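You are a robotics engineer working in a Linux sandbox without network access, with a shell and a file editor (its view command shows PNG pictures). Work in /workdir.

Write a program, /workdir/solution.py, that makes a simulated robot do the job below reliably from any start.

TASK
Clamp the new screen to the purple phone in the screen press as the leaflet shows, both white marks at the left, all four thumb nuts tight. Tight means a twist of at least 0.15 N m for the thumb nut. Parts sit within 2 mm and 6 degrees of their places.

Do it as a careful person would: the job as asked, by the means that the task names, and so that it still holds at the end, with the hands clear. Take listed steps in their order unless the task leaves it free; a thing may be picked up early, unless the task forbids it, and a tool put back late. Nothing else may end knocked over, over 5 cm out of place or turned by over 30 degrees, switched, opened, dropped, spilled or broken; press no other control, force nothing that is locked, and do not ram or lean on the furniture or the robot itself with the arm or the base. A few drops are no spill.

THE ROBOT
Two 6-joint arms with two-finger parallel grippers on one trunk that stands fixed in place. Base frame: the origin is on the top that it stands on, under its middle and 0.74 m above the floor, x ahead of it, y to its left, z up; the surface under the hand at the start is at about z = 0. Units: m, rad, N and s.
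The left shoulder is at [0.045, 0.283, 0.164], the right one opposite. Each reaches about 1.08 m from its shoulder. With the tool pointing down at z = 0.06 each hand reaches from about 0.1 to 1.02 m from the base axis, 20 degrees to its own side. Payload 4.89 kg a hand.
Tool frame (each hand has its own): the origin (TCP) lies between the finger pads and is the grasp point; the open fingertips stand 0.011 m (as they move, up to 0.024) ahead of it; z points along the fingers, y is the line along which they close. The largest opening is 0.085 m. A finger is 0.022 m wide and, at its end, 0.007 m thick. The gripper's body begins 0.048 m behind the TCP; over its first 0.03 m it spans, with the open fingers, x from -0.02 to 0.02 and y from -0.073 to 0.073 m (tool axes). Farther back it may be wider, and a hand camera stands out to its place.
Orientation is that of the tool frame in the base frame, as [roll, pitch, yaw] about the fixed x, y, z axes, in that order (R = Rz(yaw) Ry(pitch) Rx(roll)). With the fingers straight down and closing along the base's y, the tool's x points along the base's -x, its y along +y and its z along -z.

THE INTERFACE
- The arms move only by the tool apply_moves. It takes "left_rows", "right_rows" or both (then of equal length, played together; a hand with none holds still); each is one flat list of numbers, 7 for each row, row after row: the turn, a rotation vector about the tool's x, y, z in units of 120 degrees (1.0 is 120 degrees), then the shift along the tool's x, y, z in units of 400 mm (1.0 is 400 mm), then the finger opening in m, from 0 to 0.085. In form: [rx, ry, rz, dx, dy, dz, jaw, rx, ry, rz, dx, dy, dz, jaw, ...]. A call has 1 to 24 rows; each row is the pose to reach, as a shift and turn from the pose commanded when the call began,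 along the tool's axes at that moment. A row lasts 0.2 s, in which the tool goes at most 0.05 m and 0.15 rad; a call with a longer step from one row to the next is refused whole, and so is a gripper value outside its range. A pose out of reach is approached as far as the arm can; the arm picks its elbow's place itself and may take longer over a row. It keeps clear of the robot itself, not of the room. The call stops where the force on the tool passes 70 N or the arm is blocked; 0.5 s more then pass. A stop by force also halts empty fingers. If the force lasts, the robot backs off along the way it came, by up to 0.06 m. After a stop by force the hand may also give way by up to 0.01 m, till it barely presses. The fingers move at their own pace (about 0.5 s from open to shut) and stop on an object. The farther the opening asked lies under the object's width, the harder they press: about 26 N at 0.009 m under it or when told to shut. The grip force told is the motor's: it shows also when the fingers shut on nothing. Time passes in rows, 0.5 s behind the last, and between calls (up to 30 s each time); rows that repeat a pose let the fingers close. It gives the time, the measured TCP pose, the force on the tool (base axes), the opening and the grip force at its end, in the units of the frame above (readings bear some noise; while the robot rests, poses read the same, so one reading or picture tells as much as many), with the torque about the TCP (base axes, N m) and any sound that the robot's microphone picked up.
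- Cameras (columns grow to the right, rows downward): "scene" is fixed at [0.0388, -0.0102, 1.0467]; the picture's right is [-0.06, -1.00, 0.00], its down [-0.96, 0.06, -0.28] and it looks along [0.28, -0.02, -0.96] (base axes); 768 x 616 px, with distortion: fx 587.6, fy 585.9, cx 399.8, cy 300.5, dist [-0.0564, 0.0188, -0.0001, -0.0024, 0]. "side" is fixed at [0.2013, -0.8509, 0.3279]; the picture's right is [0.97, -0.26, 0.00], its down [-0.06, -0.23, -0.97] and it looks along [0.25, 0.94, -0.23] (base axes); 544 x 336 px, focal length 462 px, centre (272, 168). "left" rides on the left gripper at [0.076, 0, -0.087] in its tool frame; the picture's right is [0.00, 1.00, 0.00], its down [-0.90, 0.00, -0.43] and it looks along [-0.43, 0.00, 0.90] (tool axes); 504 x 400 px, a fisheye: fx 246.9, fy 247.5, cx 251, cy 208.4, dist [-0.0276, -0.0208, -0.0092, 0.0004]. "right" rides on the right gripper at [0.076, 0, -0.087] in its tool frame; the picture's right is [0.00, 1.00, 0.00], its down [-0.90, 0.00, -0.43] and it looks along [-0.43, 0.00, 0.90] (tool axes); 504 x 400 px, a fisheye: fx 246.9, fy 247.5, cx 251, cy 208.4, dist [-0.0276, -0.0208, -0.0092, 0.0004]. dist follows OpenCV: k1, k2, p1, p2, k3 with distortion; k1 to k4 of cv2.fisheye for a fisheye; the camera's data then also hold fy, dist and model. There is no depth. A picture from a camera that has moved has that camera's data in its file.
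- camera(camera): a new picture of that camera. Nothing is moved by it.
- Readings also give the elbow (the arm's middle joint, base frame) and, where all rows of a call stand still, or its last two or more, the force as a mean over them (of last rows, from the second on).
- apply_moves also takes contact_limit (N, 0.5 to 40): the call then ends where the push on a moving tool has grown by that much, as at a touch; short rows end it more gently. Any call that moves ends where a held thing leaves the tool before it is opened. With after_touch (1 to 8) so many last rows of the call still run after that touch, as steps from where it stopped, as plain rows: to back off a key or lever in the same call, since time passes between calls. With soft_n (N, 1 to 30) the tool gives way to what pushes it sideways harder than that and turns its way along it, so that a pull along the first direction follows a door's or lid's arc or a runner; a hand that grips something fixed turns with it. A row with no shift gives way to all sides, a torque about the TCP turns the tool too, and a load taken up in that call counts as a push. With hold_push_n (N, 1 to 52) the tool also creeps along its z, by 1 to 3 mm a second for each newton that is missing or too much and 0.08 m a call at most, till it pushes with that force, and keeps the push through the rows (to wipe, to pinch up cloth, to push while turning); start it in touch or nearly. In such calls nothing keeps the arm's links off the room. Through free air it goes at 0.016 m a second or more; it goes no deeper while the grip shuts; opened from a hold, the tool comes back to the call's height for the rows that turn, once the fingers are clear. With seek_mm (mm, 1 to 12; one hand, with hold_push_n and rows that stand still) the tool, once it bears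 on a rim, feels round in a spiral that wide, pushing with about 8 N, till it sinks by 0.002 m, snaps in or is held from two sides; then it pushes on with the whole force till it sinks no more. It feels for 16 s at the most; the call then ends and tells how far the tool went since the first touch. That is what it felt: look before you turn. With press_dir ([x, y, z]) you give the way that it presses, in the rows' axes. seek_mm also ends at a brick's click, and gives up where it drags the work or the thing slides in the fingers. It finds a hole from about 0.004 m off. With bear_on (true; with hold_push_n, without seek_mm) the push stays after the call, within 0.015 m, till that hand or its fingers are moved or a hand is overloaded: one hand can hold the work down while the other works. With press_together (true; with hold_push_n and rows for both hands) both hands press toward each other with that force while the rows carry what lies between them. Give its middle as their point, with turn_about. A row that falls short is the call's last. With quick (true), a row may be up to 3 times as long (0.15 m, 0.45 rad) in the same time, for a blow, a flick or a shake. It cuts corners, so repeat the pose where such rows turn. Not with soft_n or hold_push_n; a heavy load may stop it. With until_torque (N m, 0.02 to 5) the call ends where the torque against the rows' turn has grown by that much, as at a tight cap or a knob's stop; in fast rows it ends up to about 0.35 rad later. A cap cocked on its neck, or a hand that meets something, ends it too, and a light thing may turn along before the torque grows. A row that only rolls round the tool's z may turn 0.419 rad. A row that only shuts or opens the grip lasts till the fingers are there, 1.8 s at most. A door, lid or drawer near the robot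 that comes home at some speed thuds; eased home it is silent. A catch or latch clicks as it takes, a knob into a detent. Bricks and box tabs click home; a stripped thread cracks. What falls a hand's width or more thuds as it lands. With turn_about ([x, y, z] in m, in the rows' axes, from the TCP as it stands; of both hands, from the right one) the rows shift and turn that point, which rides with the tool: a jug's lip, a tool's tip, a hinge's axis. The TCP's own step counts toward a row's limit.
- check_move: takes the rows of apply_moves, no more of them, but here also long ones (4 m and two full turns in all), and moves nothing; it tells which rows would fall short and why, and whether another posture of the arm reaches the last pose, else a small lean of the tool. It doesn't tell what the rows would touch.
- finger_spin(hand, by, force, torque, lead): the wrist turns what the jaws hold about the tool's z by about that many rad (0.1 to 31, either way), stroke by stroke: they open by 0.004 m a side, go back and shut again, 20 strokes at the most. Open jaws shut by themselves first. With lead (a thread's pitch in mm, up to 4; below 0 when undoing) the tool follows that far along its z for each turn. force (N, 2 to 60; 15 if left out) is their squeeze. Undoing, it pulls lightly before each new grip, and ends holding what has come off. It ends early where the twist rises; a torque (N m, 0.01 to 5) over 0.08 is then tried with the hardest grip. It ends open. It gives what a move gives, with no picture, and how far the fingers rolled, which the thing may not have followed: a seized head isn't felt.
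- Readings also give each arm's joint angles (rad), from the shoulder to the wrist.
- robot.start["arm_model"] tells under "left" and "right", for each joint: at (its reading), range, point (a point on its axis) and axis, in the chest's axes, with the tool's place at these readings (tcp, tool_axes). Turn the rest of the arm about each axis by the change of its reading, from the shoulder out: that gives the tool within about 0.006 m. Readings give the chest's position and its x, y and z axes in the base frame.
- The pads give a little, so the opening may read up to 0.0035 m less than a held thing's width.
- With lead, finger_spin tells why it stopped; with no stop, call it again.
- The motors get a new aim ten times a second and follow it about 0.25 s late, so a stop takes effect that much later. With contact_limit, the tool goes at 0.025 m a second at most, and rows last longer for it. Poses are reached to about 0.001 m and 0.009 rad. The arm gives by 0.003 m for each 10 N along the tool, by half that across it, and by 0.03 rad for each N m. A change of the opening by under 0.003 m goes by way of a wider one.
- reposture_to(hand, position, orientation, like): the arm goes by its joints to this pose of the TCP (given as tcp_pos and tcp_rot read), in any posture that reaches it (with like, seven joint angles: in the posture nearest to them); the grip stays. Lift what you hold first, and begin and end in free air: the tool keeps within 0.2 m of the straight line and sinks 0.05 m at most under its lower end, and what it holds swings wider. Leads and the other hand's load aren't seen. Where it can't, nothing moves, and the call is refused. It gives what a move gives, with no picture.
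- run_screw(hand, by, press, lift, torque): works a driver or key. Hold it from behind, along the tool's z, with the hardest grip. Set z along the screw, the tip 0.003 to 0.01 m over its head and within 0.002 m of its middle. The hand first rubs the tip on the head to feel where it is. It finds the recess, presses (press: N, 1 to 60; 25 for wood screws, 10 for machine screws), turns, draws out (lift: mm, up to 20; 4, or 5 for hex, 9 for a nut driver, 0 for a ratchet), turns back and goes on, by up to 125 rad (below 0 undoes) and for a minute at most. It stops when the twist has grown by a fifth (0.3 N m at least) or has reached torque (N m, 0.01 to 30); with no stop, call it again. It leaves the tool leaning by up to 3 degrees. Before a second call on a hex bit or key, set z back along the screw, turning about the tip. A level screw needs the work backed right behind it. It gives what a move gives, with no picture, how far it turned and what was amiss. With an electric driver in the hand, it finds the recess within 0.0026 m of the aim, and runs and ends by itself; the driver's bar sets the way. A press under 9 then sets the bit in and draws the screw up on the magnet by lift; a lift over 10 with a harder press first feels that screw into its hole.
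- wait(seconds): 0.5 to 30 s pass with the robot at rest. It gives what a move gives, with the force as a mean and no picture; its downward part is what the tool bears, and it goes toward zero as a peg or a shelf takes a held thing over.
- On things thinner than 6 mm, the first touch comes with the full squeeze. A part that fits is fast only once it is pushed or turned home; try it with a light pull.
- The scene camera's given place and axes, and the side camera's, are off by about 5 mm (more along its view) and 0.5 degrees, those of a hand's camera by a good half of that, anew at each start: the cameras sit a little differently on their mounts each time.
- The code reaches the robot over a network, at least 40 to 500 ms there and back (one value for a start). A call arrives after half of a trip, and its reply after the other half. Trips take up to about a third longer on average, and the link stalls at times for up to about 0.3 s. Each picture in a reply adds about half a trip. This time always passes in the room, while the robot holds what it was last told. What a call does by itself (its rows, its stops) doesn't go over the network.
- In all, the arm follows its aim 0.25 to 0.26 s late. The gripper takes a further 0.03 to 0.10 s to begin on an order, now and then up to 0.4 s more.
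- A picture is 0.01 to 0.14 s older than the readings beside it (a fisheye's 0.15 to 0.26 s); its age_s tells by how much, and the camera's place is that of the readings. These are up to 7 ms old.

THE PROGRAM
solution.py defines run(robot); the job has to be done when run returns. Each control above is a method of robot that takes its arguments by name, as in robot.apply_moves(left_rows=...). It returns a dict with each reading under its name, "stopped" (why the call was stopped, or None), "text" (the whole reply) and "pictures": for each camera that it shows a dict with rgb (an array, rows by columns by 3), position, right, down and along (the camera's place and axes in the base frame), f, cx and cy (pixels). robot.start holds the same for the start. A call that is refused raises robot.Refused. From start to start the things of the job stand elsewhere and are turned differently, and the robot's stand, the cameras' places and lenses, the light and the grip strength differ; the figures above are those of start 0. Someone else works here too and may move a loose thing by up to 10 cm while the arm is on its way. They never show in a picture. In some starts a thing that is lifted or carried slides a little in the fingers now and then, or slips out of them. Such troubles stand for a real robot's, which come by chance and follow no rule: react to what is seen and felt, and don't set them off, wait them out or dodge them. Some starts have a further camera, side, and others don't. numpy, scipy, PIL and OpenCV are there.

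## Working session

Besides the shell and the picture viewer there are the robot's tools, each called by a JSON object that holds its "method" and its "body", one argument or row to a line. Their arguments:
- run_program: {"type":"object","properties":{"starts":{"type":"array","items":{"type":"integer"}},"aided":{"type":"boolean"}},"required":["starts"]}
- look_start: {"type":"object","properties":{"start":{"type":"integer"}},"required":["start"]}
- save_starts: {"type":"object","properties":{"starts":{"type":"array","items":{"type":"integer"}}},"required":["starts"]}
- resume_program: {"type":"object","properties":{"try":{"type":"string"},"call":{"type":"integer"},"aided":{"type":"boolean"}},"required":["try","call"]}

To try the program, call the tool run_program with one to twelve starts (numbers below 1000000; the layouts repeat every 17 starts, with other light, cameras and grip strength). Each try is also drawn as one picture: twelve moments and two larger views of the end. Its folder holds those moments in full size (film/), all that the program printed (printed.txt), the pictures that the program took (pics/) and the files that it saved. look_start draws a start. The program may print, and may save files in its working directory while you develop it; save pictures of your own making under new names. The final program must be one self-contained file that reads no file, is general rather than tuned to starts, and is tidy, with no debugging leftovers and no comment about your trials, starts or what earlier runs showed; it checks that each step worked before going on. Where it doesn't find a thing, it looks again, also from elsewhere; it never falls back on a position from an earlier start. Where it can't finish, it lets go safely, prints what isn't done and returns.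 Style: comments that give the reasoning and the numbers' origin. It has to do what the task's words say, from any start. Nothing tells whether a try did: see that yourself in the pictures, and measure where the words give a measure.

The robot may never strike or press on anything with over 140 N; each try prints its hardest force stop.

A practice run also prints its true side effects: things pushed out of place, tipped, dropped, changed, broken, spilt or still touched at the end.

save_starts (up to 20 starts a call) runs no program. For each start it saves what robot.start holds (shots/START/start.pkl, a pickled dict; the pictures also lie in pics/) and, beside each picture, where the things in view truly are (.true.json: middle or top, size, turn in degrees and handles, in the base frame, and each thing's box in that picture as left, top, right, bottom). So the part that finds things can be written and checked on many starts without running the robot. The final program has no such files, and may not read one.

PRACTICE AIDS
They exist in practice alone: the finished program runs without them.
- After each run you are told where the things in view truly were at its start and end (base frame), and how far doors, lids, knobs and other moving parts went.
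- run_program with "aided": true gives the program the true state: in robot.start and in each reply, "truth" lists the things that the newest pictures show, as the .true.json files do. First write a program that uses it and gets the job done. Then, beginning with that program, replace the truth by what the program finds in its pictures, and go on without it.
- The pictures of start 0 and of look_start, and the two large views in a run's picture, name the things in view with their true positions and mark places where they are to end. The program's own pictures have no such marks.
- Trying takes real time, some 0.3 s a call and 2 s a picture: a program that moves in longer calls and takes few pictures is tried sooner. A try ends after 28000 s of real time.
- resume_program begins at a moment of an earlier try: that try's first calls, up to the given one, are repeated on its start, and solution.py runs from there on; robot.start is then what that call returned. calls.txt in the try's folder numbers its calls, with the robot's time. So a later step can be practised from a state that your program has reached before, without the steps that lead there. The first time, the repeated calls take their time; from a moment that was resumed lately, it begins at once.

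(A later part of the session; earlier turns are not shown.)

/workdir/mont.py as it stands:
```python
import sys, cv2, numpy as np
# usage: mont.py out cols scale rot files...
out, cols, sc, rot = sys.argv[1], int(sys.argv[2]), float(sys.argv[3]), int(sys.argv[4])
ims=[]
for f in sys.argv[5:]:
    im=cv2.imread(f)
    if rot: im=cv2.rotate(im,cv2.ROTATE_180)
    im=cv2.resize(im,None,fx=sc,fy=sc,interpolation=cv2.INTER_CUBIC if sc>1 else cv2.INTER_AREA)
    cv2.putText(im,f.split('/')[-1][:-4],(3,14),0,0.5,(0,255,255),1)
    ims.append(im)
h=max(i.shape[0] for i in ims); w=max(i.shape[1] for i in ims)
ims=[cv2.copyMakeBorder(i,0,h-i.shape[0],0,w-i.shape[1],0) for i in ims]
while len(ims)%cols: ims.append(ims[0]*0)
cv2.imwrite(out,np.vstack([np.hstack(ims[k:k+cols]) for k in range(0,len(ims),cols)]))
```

View /workdir/tmp/a.png

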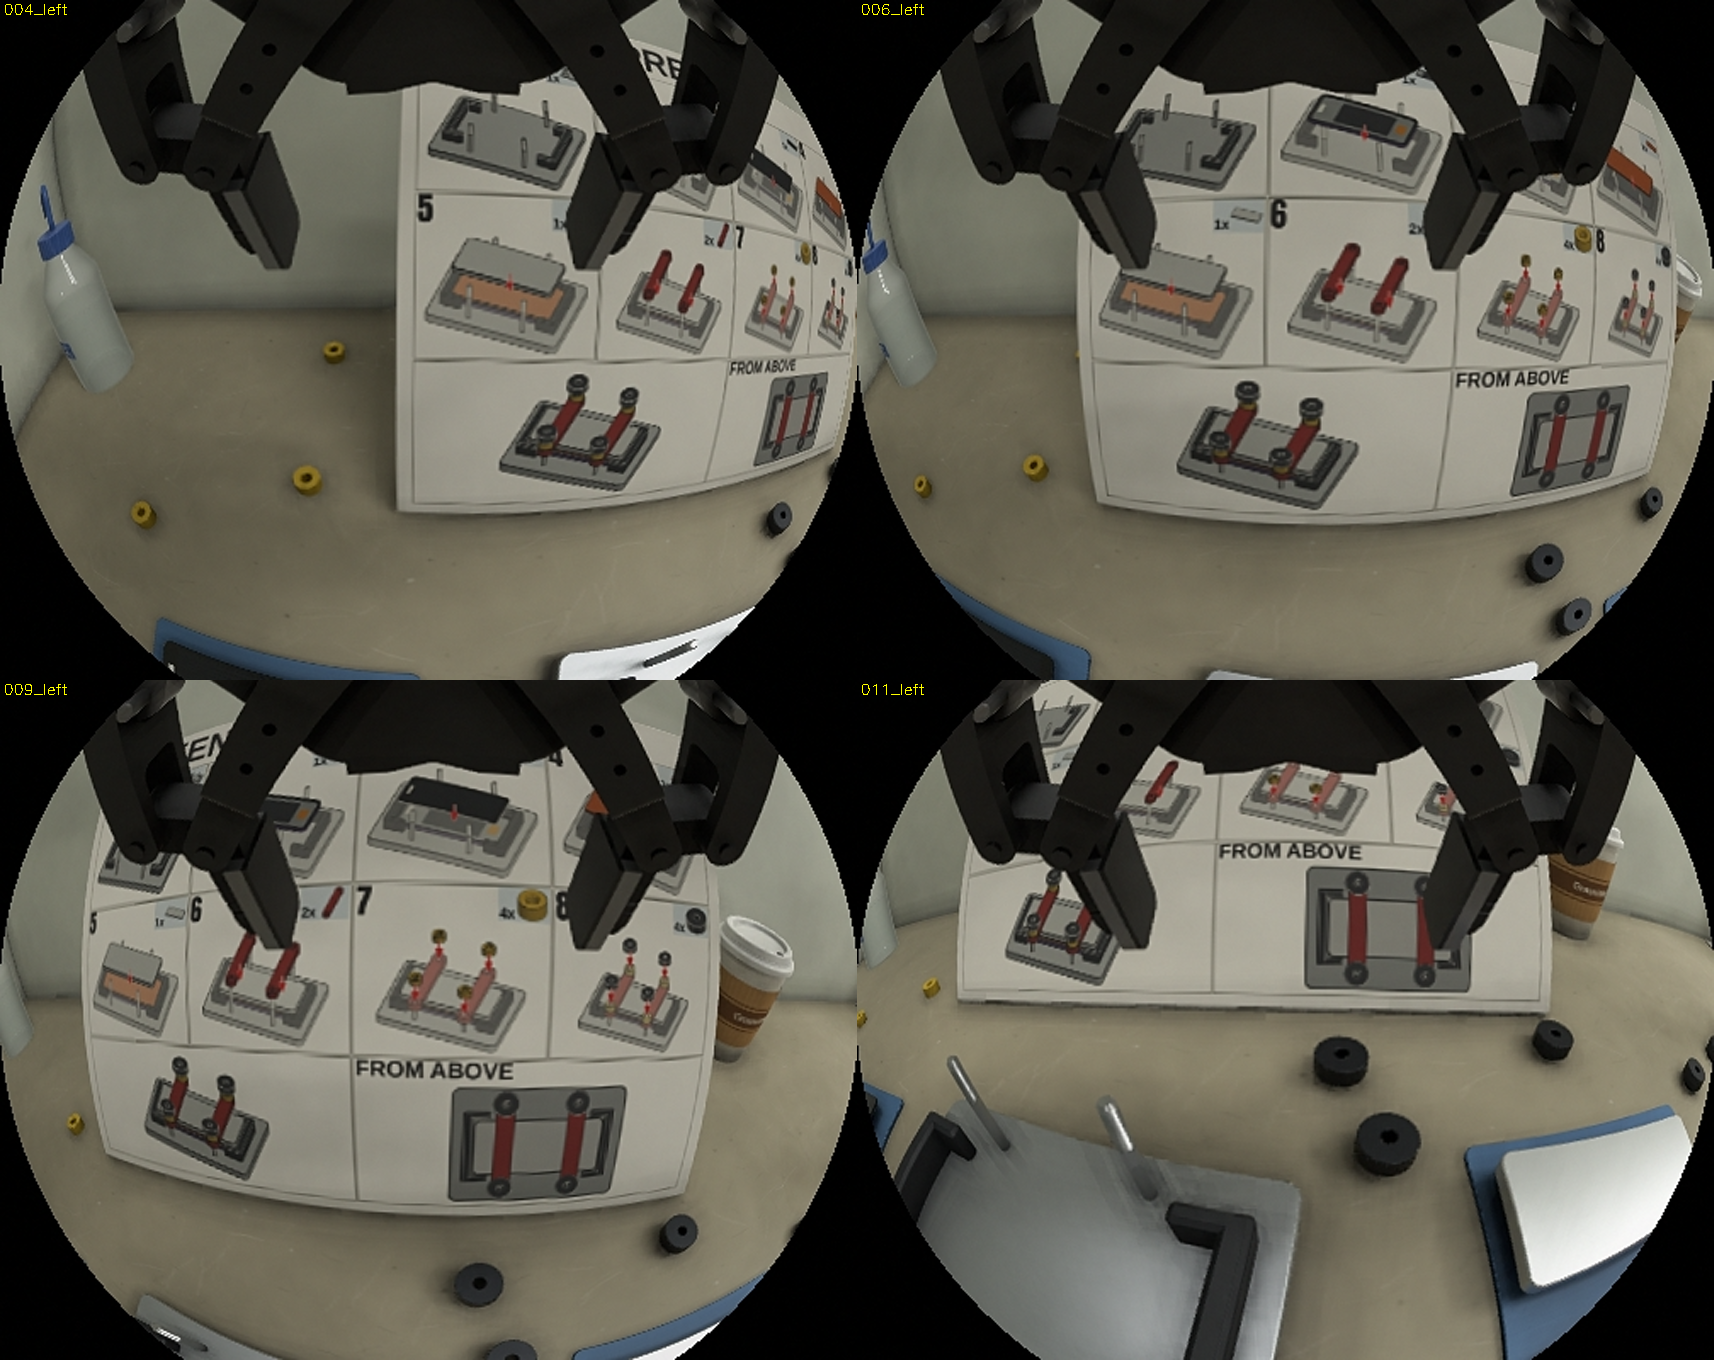

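View /workdir/tmp/b.png

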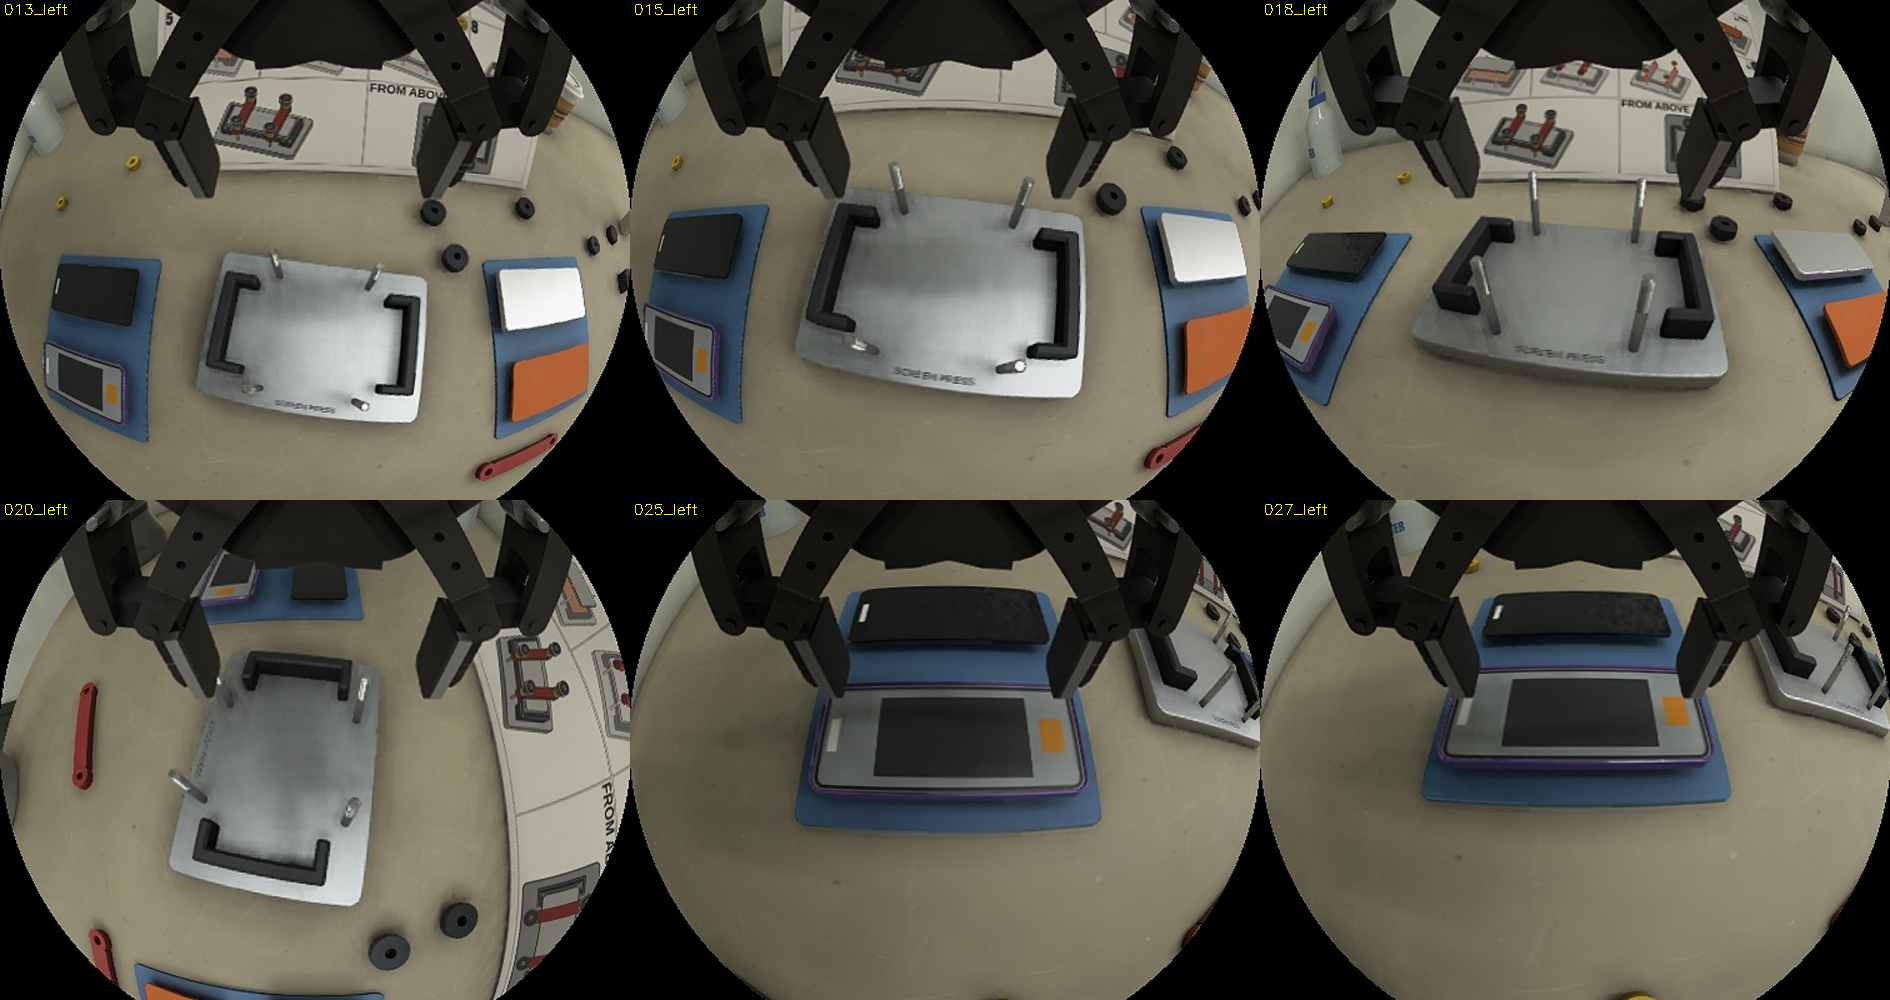

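View /workdir/runs/003_start0/film.png

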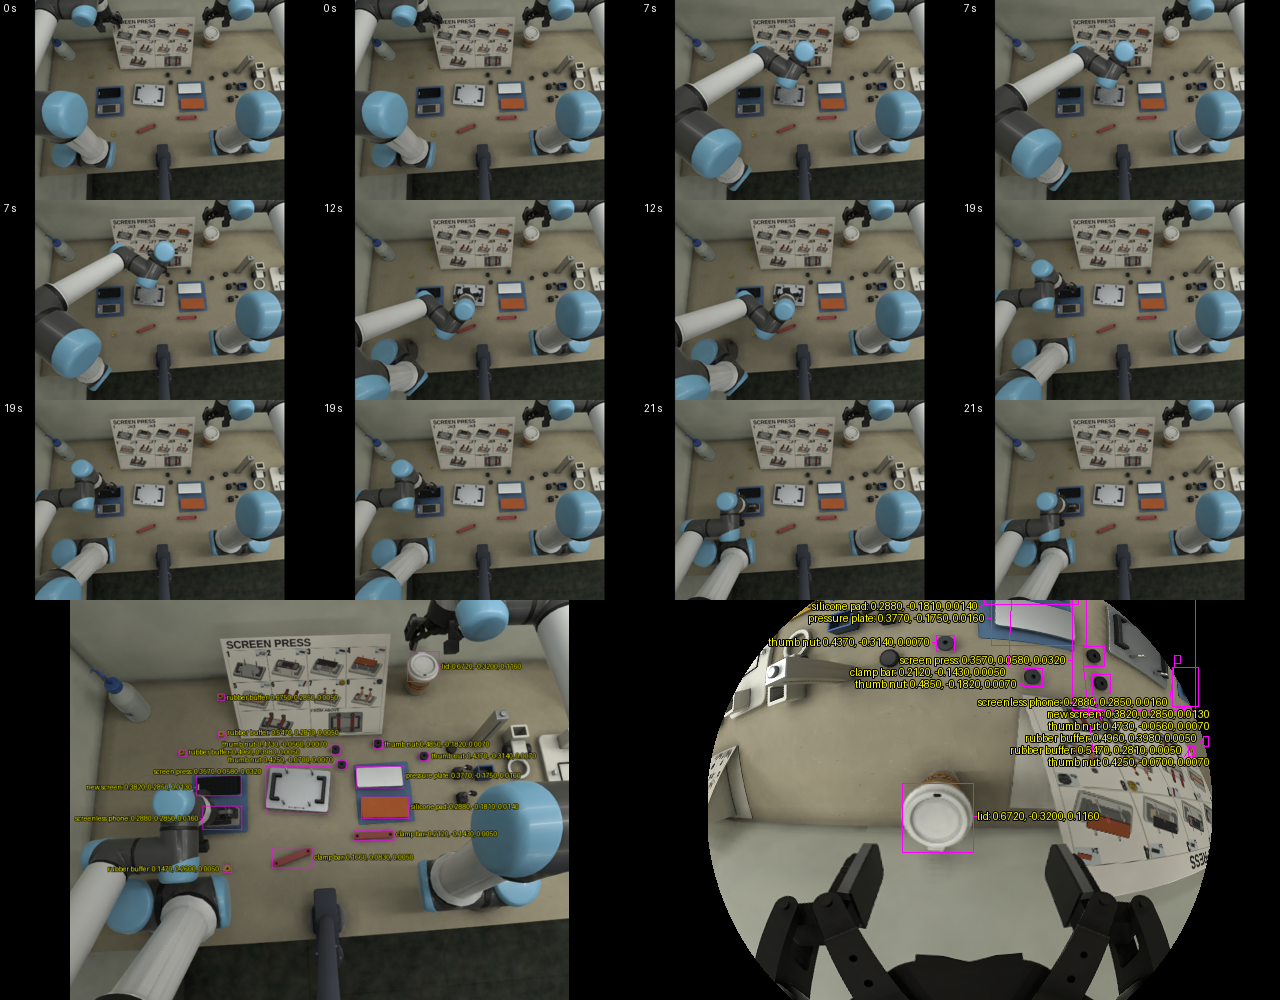

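```bash
cd /workdir; cat > dev.py <<'EOF'
import numpy as np, cv2, json, pickle
from scipy.spatial.transform import Rotation as Rot
def load(path):
    d=json.load(open(path+'.json')); d['rgb']=cv2.imread(path+'.png')[:,:,::-1].copy(); return d
def proj(c,P):
    P=np.asarray(P,float); R=np.array([c['right'],c['down'],c['along']]); q=(P-np.array(c['position']))@R.T
    x,y,z=q[...,0],q[...,1],q[...,2]; d=list(c.get('dist',[0]*5))
    if c.get('model')=='fisheye':
        r=np.hypot(x,y)+1e-12; t=np.arctan2(r,z); t2=t*t
        td=t*(1+t2*(d[0]+t2*(d[1]+t2*(d[2]+t2*d[3])))); td=np.where(t<1.25,td,9); u,v=x/r*td,y/r*td
    else:
        x,y=x/z,y/z; r2=x*x+y*y; k=1+r2*(d[0]+r2*(d[1]+r2*d[4]))
        u=x*k+2*d[2]*x*y+d[3]*(r2+2*x*x); v=y*k+d[2]*(r2+2*y*y)+2*d[3]*x*y
        u=np.where((z>0)&(r2<2),u,9)
    return np.stack([c['f']*u+c['cx'],c.get('fy',c['f'])*v+c['cy']],-1)
def ray(c,uv):
    K=np.array([[c['f'],0,c['cx']],[0,c.get('fy',c['f']),c['cy']],[0,0,1.]]); p=np.array(uv,float).reshape(-1,1,2)
    if c.get('model')=='fisheye': n=cv2.fisheye.undistortPoints(p,K,np.array(c['dist'],float))
    else: n=cv2.undistortPoints(p,K,np.array(c.get('dist',[0]*5),float))
    n=n.reshape(-1,2); d=np.c_[n,np.ones(len(n))]@np.array([c['right'],c['down'],c['along']])
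    return d/np.linalg.norm(d,axis=1,keepdims=True)
def onz(c,uv,z):
    d=ray(c,uv); o=np.array(c['position']); return o+d*((z-o[2])/d[:,2])[:,None]
def tri(obs):
    A=np.zeros((3,3)); b=np.zeros(3)
    for c,uv,off in obs:
        d=ray(c,uv)[0]; M=np.eye(3)-np.outer(d,d); A+=M; b+=M@(np.array(c['position'])-np.r_[off,0])
    return np.linalg.solve(A,b)
def top(c,x0,x1,y0,y1,res,z=0,grid=None,off=(0,0)):
    xs=np.arange(x1,x0,-res); ys=np.arange(y1,y0,-res); X,Y=np.meshgrid(xs,ys,indexing='ij')
    uv=proj(c,np.stack([X+off[0],Y+off[1],X*0+z],-1)).astype(np.float32)
    im=cv2.remap(np.ascontiguousarray(c['rgb'][:,:,::-1]),uv[...,0],uv[...,1],cv2.INTER_CUBIC)
    if grid:
        for g in np.arange(np.ceil(x0/grid),x1/grid):
            r=int(round((x1-g*grid)/res)); im[r:r+1,::4]=(0,255,255); cv2.putText(im,f'{g*grid:.2f}',(0,r),0,0.4,(0,255,255))
        for g in np.arange(np.ceil(y0/grid),y1/grid):
            r=int(round((y1-g*grid)/res)); im[::4,r:r+1]=(0,255,255); cv2.putText(im,f'{g*grid:.2f}',(r,12),0,0.4,(0,255,255))
    return im
# room offset of each layout (for measuring only)
OFF={0:(0,.05),1:(-.05,0),2:(0,-.05),3:(0,.05),4:(0,.35),5:(0,-.05),6:(0,.05),7:(-.05,.35),8:(0,.05),9:(0,.05),10:(-.05,0),11:(0,-.05),12:(-.05,.1),13:(-.05,.1),14:(0,.05),15:(0,.05),16:(0,.15)}
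EOF
python3 -c "
from dev import *
a=top(load('shots/13/pics/000_scene'),-0.2,0.9,-1.0,0.8,0.0014,0,0.1,OFF[13])
b=top(load('shots/7/pics/000_scene'),-0.2,0.9,-1.0,0.8,0.0014,0,0.1,OFF[7])
cv2.imwrite('tmp/a.png',np.vstack([a,b]))
"
```

```text
(no output)
```

View /workdir/tmp/a.png

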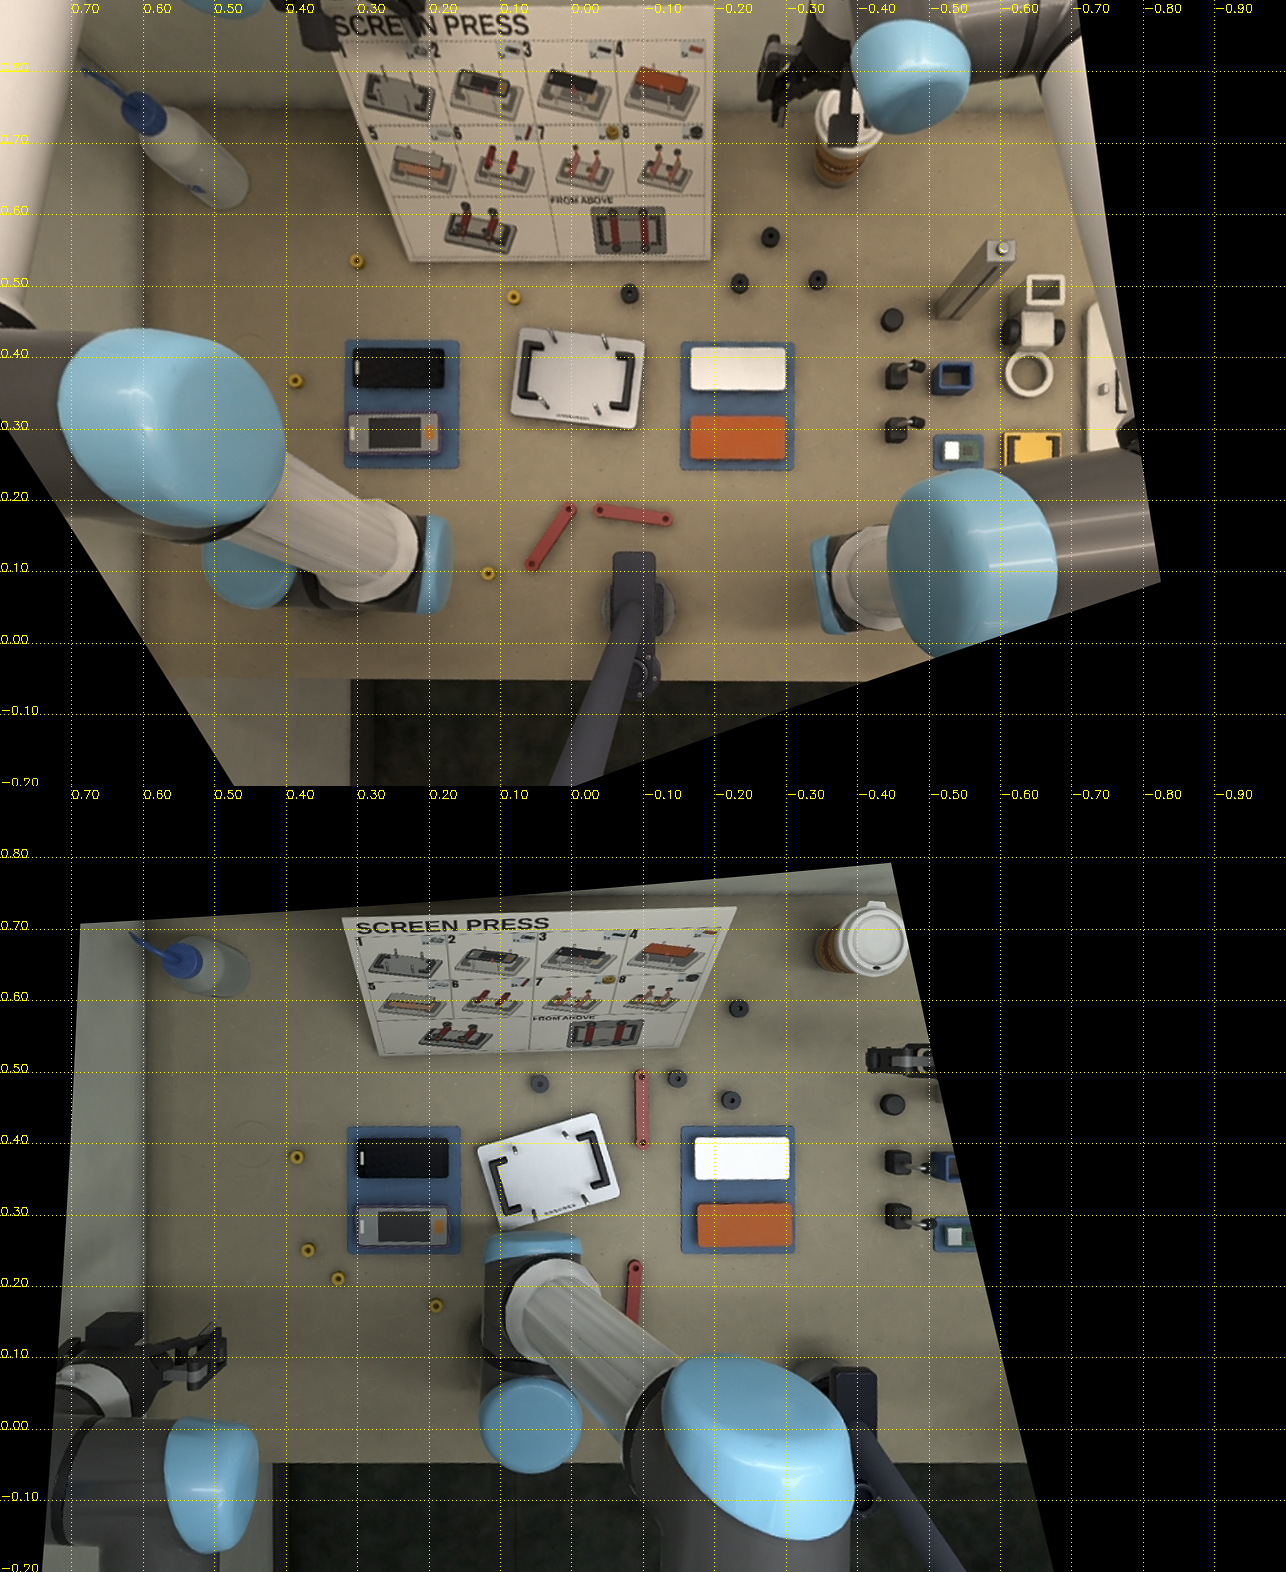

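```bash
cd /workdir
cat > exp_base.py <<'EOF'
import numpy as np, pickle, cv2
from scipy.spatial.transform import Rotation as Rot
LOG=open('log.txt','w')
def log(*a):
    print(*a,file=LOG,flush=True)
np.set_printoptions(precision=4,suppress=True,linewidth=200)
def down(yaw, tilt=0):
    return Rot.from_euler('z', yaw) * Rot.from_euler('xyz', [np.pi, 0, np.pi]) * Rot.from_euler('y', tilt)
class Arm:
    def __init__(s, robot, hand):
        s.r, s.h = robot, hand
        s.sync(robot.start); s.jaw = 0.085
    def sync(s, o):
        s.p = np.array(o[s.h+'_tcp_pos']); s.R = Rot.from_euler('xyz', o[s.h+'_tcp_rot'])
    def rep(s, tag, o):
        h=s.h
        e=(s.R.inv()*Rot.from_euler('xyz', o[h+'_tcp_rot'])).as_rotvec()
        log(tag, 'cmd', s.p, 'err mm', (np.array(o[h+'_tcp_pos'])-s.p)*1000, 'rot mrad', np.round(e*1000), 'F', o[h+'_wrist_force'], 'T', o[h+'_wrist_torque'], 'gap', o[h+'_finger_gap'], o[h+'_finger_force'], o['stopped'], 't', o['t'], {k:v for k,v in o.items() if not k.startswith(('left','right','chest')) and k not in ('t','text','pictures','truth','stopped')})
    def go(s, p=None, R=None, jaw=None, step=0.045, hold=0, **kw):
        p = s.p if p is None else np.array(p, float); R = s.R if R is None else R; jaw = s.jaw if jaw is None else jaw
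        d = s.R.inv().apply(p - s.p); rv = (s.R.inv()*R).as_rotvec()
        n = int(max(1, np.ceil(np.linalg.norm(d)/step), np.ceil(np.linalg.norm(rv)/0.14)))
        if n+hold>24:
            s.go((s.p+p)/2, s.R*Rot.from_rotvec(rv/2), jaw, step)
            return s.go(p,R,jaw,step,hold,**kw)
        rows = []
        for k in list(range(1, n+1))+[n]*hold:
            rows += list(rv*k/n/(2*np.pi/3)) + list(d*k/n/0.4) + [jaw]
        out = s.r.apply_moves(**{s.h+'_rows': [float(x) for x in rows]}, **kw)
        s.p, s.R, s.jaw = p, R, jaw
        s.rep('go', out)
        if out['stopped'] or kw.get('hold_push_n'): s.sync(out)
        return out
    def wait(s,t=0.5):
        o=s.r.wait(seconds=t); s.rep('wait',o); return o
PICS=[]
def shot(A,name):
    o=A.wait(0.5); c=A.r.camera(camera=A.h)
    PICS.append((name,A.h,{k:v for k,v in o.items() if k!='pictures'},c['pictures'][A.h],c.get('truth')))
    pickle.dump(PICS,open('pics.pkl','wb'))
    return c
EOF
cat exp_base.py > solution.py; cat >> solution.py <<'EOF'
def run(robot):
    L = Arm(robot, 'left')
    L.go([0.42, 0.22, 0.30], down(0))
    L.go([0.48, 0.18, 0.06], down(0)); L.wait(); L.wait(); L.wait(2)
    L.go([0.48, 0.20, 0.04], down(0)); L.wait()
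    for jaw in (0.085,0.07,0.06,0.056,0.04,0.025,0.018,0.0):
        L.go([0.48,0.20,0.032],down(0),jaw,hold=4); L.wait()
        o=L.go([0.48,0.20,0.005],step=0.002,contact_limit=3); log('TOUCH',jaw,o['left_finger_gap'],o['left_tcp_pos'],o['left_wrist_force']); 
        if jaw==0.085: log(o['text'])
        L.wait(); L.wait()
    c=np.array([0.357,0.058]); a=np.radians(-98); ex=np.array([np.cos(a),np.sin(a)]); ey=np.array([-ex[1],ex[0]])
    L.go([0.48,0.20,0.12])
    for u,v,z in ((0,0,0.05),(0.071,0,0.07)):
        p=c+u*ex+v*ey
        L.go([*p,0.12],down(np.radians(-8))); L.go([*p,z]); L.wait()
        o=L.go([*p,z-0.03],step=0.002,contact_limit=3); log('TOUCH',u,v,o['left_tcp_pos'],o['left_wrist_force']); L.wait()
        L.go([*p,0.12])
    L.go(jaw=0.085)
    for yaw in (-98,-8,82):
        for z,sh in ((0.085,0.0),(0.12,0.02)):
            R=down(np.radians(yaw)); p=np.r_[c,z]-R.apply([sh,0,0])
            L.go(p,R,hold=2); shot(L,'press')
    for yaw in (82,30,-8,-60):
        R=down(np.radians(yaw),0.45); p=np.r_[c,0.08]+R.apply([0.02,0,0])*[1,1,0]
        L.go(p+[0,0,0.03],R); L.go(p,R,hold=2); shot(L,'press')
    L.go([0.36,0.058,0.15],down(0))
EOF
```

```text
(no output)
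```

{"method": "run_program", "body": {
  "starts": [0]
}}

```text
start 0: the program ran to its end; ended at 124 s after 96 calls; force stops 0; side effects: none; picture: runs/004_start0/film.png
truly, at the start (base frame, m): screen press middle [0.357, 0.058, 0.032], turned -98.0 degrees; screenless phone middle [0.288, 0.285, 0.016], turned -90.0 degrees; new screen middle [0.382, 0.285, 0.013], turned -90.0 degrees; silicone pad middle [0.288, -0.181, 0.014], turned -93.0 degrees; pressure plate middle [0.377, -0.175, 0.016], turned -92.0 degrees; clamp bar middle [0.166, 0.083, 0.005], turned 18.0 degrees; clamp bar middle [0.212, -0.143, 0.005], turned -1.0 degrees; rubber buffer middle [0.147, 0.26, 0.005], turned -9.0 degrees; rubber buffer middle [0.496, 0.398, 0.005], turned -124.0 degrees; rubber buffer middle [0.547, 0.281, 0.005], turned 107.0 degrees; rubber buffer middle [0.675, 0.285, 0.005], turned 6.0 degrees; thumb nut middle [0.473, -0.056, 0.007], turned -49.0 degrees; thumb nut middle [0.425, -0.07, 0.007], turned 1.0 degrees; thumb nut middle [0.485, -0.182, 0.007], turned 83.0 degrees; thumb nut middle [0.437, -0.314, 0.007], turned 161.0 degrees; lid middle [0.672, -0.32, 0.116], turned -94.0 degrees
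truly, at the end (base frame, m): screen press middle [0.357, 0.058, 0.032], turned -98.0 degrees; screenless phone middle [0.288, 0.285, 0.016], turned -90.0 degrees; new screen middle [0.382, 0.285, 0.013], turned -90.0 degrees; silicone pad middle [0.288, -0.181, 0.014], turned -93.0 degrees; pressure plate middle [0.377, -0.175, 0.016], turned -92.0 degrees; clamp bar middle [0.166, 0.083, 0.005], turned 18.0 degrees; clamp bar middle [0.212, -0.143, 0.005], turned -1.0 degrees; rubber buffer middle [0.147, 0.26, 0.005], turned -9.0 degrees; rubber buffer middle [0.496, 0.398, 0.005], turned -124.0 degrees; rubber buffer middle [0.547, 0.281, 0.005], turned 107.0 degrees; rubber buffer middle [0.675, 0.285, 0.005], turned 6.0 degrees; thumb nut middle [0.473, -0.056, 0.007], turned -49.0 degrees; thumb nut middle [0.425, -0.07, 0.007], turned 1.0 degrees; thumb nut middle [0.485, -0.182, 0.007], turned 83.0 degrees; thumb nut middle [0.437, -0.314, 0.007], turned 161.0 degrees; lid middle [0.672, -0.32, 0.116], turned -94.0 degrees
```

```bash
cd /workdir; cut -c1-220 runs/004_start0/log.txt | grep -v -E '^(right|chest|left_)' | sed -e 's/ T \[[^]]*\]//' -e "s/{'left joints allow.*//" | awk 'NR<=24 || /TOUCH/ || NR>76' | cut -c1-175 | head -70
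```

```text
go cmd [0.42 0.22 0.3 ] err mm [-0.1 -1.  -1. ] rot mrad [1. 0. 1.] F [0.2, 1.2, 0.4] gap 0.0853 0.0 None t 2.4 {}
go cmd [0.48 0.18 0.06] err mm [ 0.   0.6 -5.8] rot mrad [1. 0. 1.] F [0.4, -0.1, 0.1] gap 0.0853 0.1 None t 4.9 {}
wait cmd [0.48 0.18 0.06] err mm [ 0.1  0.6 -5.8] rot mrad [1. 0. 1.] F [0.7, 0.6, -0.3] gap 0.0853 0.0 None t 5.9 {}
wait cmd [0.48 0.18 0.06] err mm [ 0.1  0.6 -5.8] rot mrad [1. 0. 1.] F [-0.2, -0.3, 0.3] gap 0.0853 0.0 None t 7.0 {}
wait cmd [0.48 0.18 0.06] err mm [ 0.2  0.6 -5.8] rot mrad [1. 0. 1.] F [0.1, -0.5, 1.0] gap 0.0853 0.0 None t 9.5 {}
go cmd [0.48 0.2  0.04] err mm [-1.5  0.5 -4.2] rot mrad [2. 0. 1.] F [-1.8, -0.4, -0.1] gap 0.0853 0.0 None t 10.3 {}
wait cmd [0.48 0.2  0.04] err mm [-1.7  0.4 -4.2] rot mrad [1. 0. 1.] F [0.0, -0.5, 0.2] gap 0.0853 0.1 None t 11.3 {}
go cmd [0.48  0.2   0.032] err mm [-0.9  0.4 -2.1] rot mrad [1. 0. 1.] F [-0.1, -0.3, 0.1] gap 0.0853 0.2 None t 12.9 {}
wait cmd [0.48  0.2   0.032] err mm [-0.9  0.4 -2.1] rot mrad [1. 0. 1.] F [0.4, -0.6, 0.3] gap 0.0853 0.1 None t 13.9 {}
go cmd [0.48  0.2   0.005] err mm [ 0.3 -0.1  5.7] rot mrad [1. 0. 1.] F [0.1, -0.2, -0.4] gap 0.0853 0.1 stopped in row 14 (left hand): the force on the tool changed by as mu
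TOUCH 0.085 0.0853 [0.4803, 0.1999, 0.0107] [0.1, -0.2, -0.4]
t: 17.2
left joints allow a turn about the tool's z of: [3.142, -2.793]
stopped in row 14 (left hand): the force on the tool changed by as much as was asked; the commanded pose now lies on the row's line, as far along as the tool got
wait cmd [0.4803 0.1999 0.0107] err mm [-1.2  0.   0. ] rot mrad [0. 0. 0.] F [-0.5, 1.2, -0.5] gap 0.0853 0.7 None t 18.3 {}
wait cmd [0.4803 0.1999 0.0107] err mm [-1.2  0.   0. ] rot mrad [0. 0. 0.] F [-0.1, 0.4, 0.6] gap 0.0853 0.1 None t 19.3 {}
go cmd [0.48  0.2   0.032] err mm [-0.4  1.2 -0.6] rot mrad [ 1. -0. -2.] F [0.7, 0.2, -0.6] gap 0.0705 0.2 None t 20.9 {}
wait cmd [0.48  0.2   0.032] err mm [-0.4  1.2 -0.6] rot mrad [ 1. -0. -2.] F [0.1, 0.2, 0.2] gap 0.0705 0.1 None t 21.9 {}
go cmd [0.48  0.2   0.005] err mm [-0.8  0.1 11. ] rot mrad [1. 0. 1.] F [-0.8, 0.1, 0.8] gap 0.0705 0.2 stopped in row 10 (left hand): the force on the tool changed by as muc
TOUCH 0.07 0.0705 [0.4792, 0.2001, 0.016] [-0.8, 0.1, 0.8]
wait cmd [0.4792 0.2001 0.016 ] err mm [0. 0. 0.] rot mrad [0. 0. 0.] F [0.3, -0.6, 0.5] gap 0.0705 0.4 None t 25.6 {}
wait cmd [0.4792 0.2001 0.016 ] err mm [0. 0. 0.] rot mrad [0. 0. 0.] F [-0.4, 0.4, 0.7] gap 0.0705 0.3 None t 26.6 {}
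go cmd [0.48  0.2   0.032] err mm [-1.2  0.2  1. ] rot mrad [1. 0. 1.] F [0.7, -0.4, 0.6] gap 0.0603 0.1 None t 28.2 {}
wait cmd [0.48  0.2   0.032] err mm [-1.2  0.2  1. ] rot mrad [1. 0. 1.] F [-0.5, 0.4, -0.3] gap 0.0603 0.2 None t 29.2 {}
TOUCH 0.06 0.0603 [0.481, 0.2009, 0.0189] [0.6, -0.2, 1.1]
TOUCH 0.056 0.0564 [0.4792, 0.1998, 0.0198] [0.2, 0.9, 0.5]
TOUCH 0.04 0.0405 [0.4804, 0.1989, 0.0225] [0.6, -1.0, 0.6]
TOUCH 0.025 0.0253 [0.4809, 0.2004, 0.024] [0.4, 0.0, 0.3]
TOUCH 0.018 0.0176 [0.4783, 0.1992, 0.0242] [0.4, 0.1, 1.2]
TOUCH 0.0 0.0002 [0.4811, 0.2011, 0.0239] [0.0, 0.3, 0.8]
TOUCH 0 0 [0.3572, 0.058, 0.0378] [0.7, -0.3, 0.3]
TOUCH 0.071 0 [0.3457, -0.0121, 0.0559] [-0.7, -0.2, 0.3]
go cmd [0.3542 0.0382 0.12  ] err mm [2.2835 0.8054 2.2   ] rot mrad [ 5. -0. -2.] F [0.4, 0.2, -0.4] gap 0.0853 0.1 None t 90.5 {}
wait cmd [0.3542 0.0382 0.12  ] err mm [2.3835 0.8054 2.1   ] rot mrad [ 5. -0. -2.] F [-0.6, 0.3, -0.1] gap 0.0853 0.1 None t 91.6 {}
go cmd [0.357 0.058 0.085] err mm [-0.5 -0.2  1.1] rot mrad [-2. -0.  2.] F [0.1, 0.2, -0.1] gap 0.0853 0.1 None t 95.1 {}
wait cmd [0.357 0.058 0.085] err mm [-0.5 -0.2  1. ] rot mrad [-2. -0.  2.] F [0.3, -0.5, 0.8] gap 0.0853 0.2 None t 96.2 {}
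go cmd [0.3768 0.0552 0.12  ] err mm [0.0946 2.4835 0.9   ] rot mrad [-2. -0.  2.] F [-0.3, 0.5, 1.1] gap 0.0853 0.0 None t 97.4 {}
wait cmd [0.3768 0.0552 0.12  ] err mm [0.0946 2.4835 0.8   ] rot mrad [-2. -0.  2.] F [-0.8, -0.1, 0.7] gap 0.0853 0.0 None t 98.5 {}
go cmd [0.357 0.058 0.085] err mm [0.4 0.2 1.1] rot mrad [-2. -2. -1.] F [0.0, 0.2, -0.6] gap 0.0853 0.2 None t 101.9 {}
wait cmd [0.357 0.058 0.085] err mm [0.4 0.2 1.2] rot mrad [-2. -2. -1.] F [-0.6, -0.4, -0.1] gap 0.0853 0.0 None t 103.0 {}
go cmd [0.3598 0.0778 0.12  ] err mm [-0.6835 -1.0054  1.5   ] rot mrad [-2. -2. -1.] F [0.3, 0.9, -0.1] gap 0.0853 0.2 None t 104.2 {}
wait cmd [0.3598 0.0778 0.12  ] err mm [-0.7835 -1.0054  1.4   ] rot mrad [-2. -2. -1.] F [0.4, 0.5, -0.2] gap 0.0853 0.1 None t 105.3 {}
go cmd [0.3545 0.0402 0.11  ] err mm [-0.1936  0.8337  0.    ] rot mrad [-5. -1. -0.] F [0.5, 0.0, -0.4] gap 0.0853 0.0 None t 106.7 {}
go cmd [0.3545 0.0402 0.08  ] err mm [ 0.4064 -0.5663  1.8   ] rot mrad [-5.  2. -0.] F [0.5, -0.1, -0.6] gap 0.0853 0.0 None t 107.9 {}
wait cmd [0.3545 0.0402 0.08  ] err mm [ 0.4064 -0.5663  1.9   ] rot mrad [-5.  2. -0.] F [-0.4, 0.5, -0.1] gap 0.0853 0.0 None t 108.9 {}
go cmd [0.3414 0.049  0.11  ] err mm [-0.4038  0.2045  3.2   ] rot mrad [-4. -0.  0.] F [0.3, -0.1, 0.3] gap 0.0853 0.1 None t 111.0 {}
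go cmd [0.3414 0.049  0.08  ] err mm [ 0.5962 -1.3955  2.2   ] rot mrad [-4.  0. -2.] F [-0.2, -0.6, -0.2] gap 0.0853 0.2 None t 112.1 {}
wait cmd [0.3414 0.049  0.08  ] err mm [ 0.5962 -1.3955  2.3   ] rot mrad [-4.  0. -2.] F [-0.4, -0.3, 0.0] gap 0.0853 0.0 None t 113.2 {}
go cmd [0.3392 0.0605 0.11  ] err mm [ 0.8337 -0.2064  1.9   ] rot mrad [ 2.  2. -3.] F [0.0, -0.9, -0.9] gap 0.0853 0.0 None t 114.8 {}
go cmd [0.3392 0.0605 0.08  ] err mm [0.1337 0.8936 3.1   ] rot mrad [ 1.  2. -5.] F [-0.8, 0.3, 0.7] gap 0.0853 0.0 None t 116.0 {}
wait cmd [0.3392 0.0605 0.08  ] err mm [0.1337 0.7936 3.2   ] rot mrad [ 1.  2. -5.] F [0.6, 0.6, -0.4] gap 0.0853 0.2 None t 117.1 {}
go cmd [0.348  0.0736 0.11  ] err mm [0.1045 0.7038 2.3   ] rot mrad [3. 2. 5.] F [0.1, -0.4, 0.5] gap 0.0853 0.0 None t 119.2 {}
go cmd [0.348  0.0736 0.08  ] err mm [ 0.6045 -0.0962  0.6   ] rot mrad [5. 4. 2.] F [-0.2, -0.2, -0.4] gap 0.0853 0.1 None t 120.3 {}
wait cmd [0.348  0.0736 0.08  ] err mm [ 0.6045 -0.0962  0.6   ] rot mrad [5. 4. 2.] F [0.3, 1.3, -0.7] gap 0.0853 0.0 None t 121.4 {}
go cmd [0.36  0.058 0.15 ] err mm [ 0.8 -0.9 -0.5] rot mrad [-1.  0. -6.] F [-1.2, -0.4, 0.3] gap 0.0853 0.0 None t 123.8 {}
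```

```bash
cd /workdir; python3 -c "
from dev import *
P=pickle.load(open('runs/004_start0/pics.pkl','rb'))
print(len(P))
for n,h,o,c,t in P[:10]:
    R=Rot.from_euler('xyz',o['left_tcp_rot']); Rc=np.array([c['right'],c['down'],c['along']]).T
    print(np.round(R.inv().apply(c['position']-np.array(o['left_tcp_pos']))*1000,2), np.round(R.inv().as_matrix()@Rc,4)[:,2], c['position'], c['age_s'])
ims=[cv2.resize(P[i][3]['rgb'][:,:,::-1][20:330,60:440],None,fx=2.3,fy=2.3,interpolation=cv2.INTER_CUBIC) for i in (0,2,6,8)]
cv2.imwrite('tmp/a.png',np.vstack([np.hstack(ims[:2]),np.hstack(ims[2:])]))
"
```

```text
10
[ 76.5   -0.34 -86.81] [-4.292e-01 -9.000e-04  9.031e-01] [0.3679 0.1359 0.1712] 0.189
[ 76.74  -0.34 -86.6 ] [-4.309e-01 -5.000e-04  9.024e-01] [0.3672 0.115  0.2087] 0.214
[ 76.32   0.57 -86.8 ] [-4.292e-01 -4.000e-04  9.032e-01] [0.281  0.069  0.1728] 0.209
[ 76.48   0.25 -86.9 ] [-4.289e-01 -3.000e-04  9.033e-01] [0.3012 0.0686 0.2077] 0.196
[ 75.66   0.19 -86.55] [-4.300e-01  9.000e-04  9.028e-01] [ 0.3469 -0.0169  0.1726] 0.191
[ 75.98   0.35 -86.75] [-0.4301  0.001   0.9028] [0.3483 0.0014 0.208 ] 0.198
[ 76.     0.16 -86.82] [-0.4303  0.001   0.9027] [0.351  0.0094 0.1932] 0.198
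[ 76.09   0.42 -86.85] [-0.4289  0.0014  0.9034] [0.3154 0.0322 0.1936] 0.2
[ 76.41   0.7  -86.74] [-4.303e-01 -7.000e-04  9.027e-01] [0.3088 0.066  0.1946] 0.182
[ 77.01  -0.11 -86.26] [-4.308e-01  5.000e-04  9.025e-01] [0.3333 0.1009 0.1919] 0.194
```

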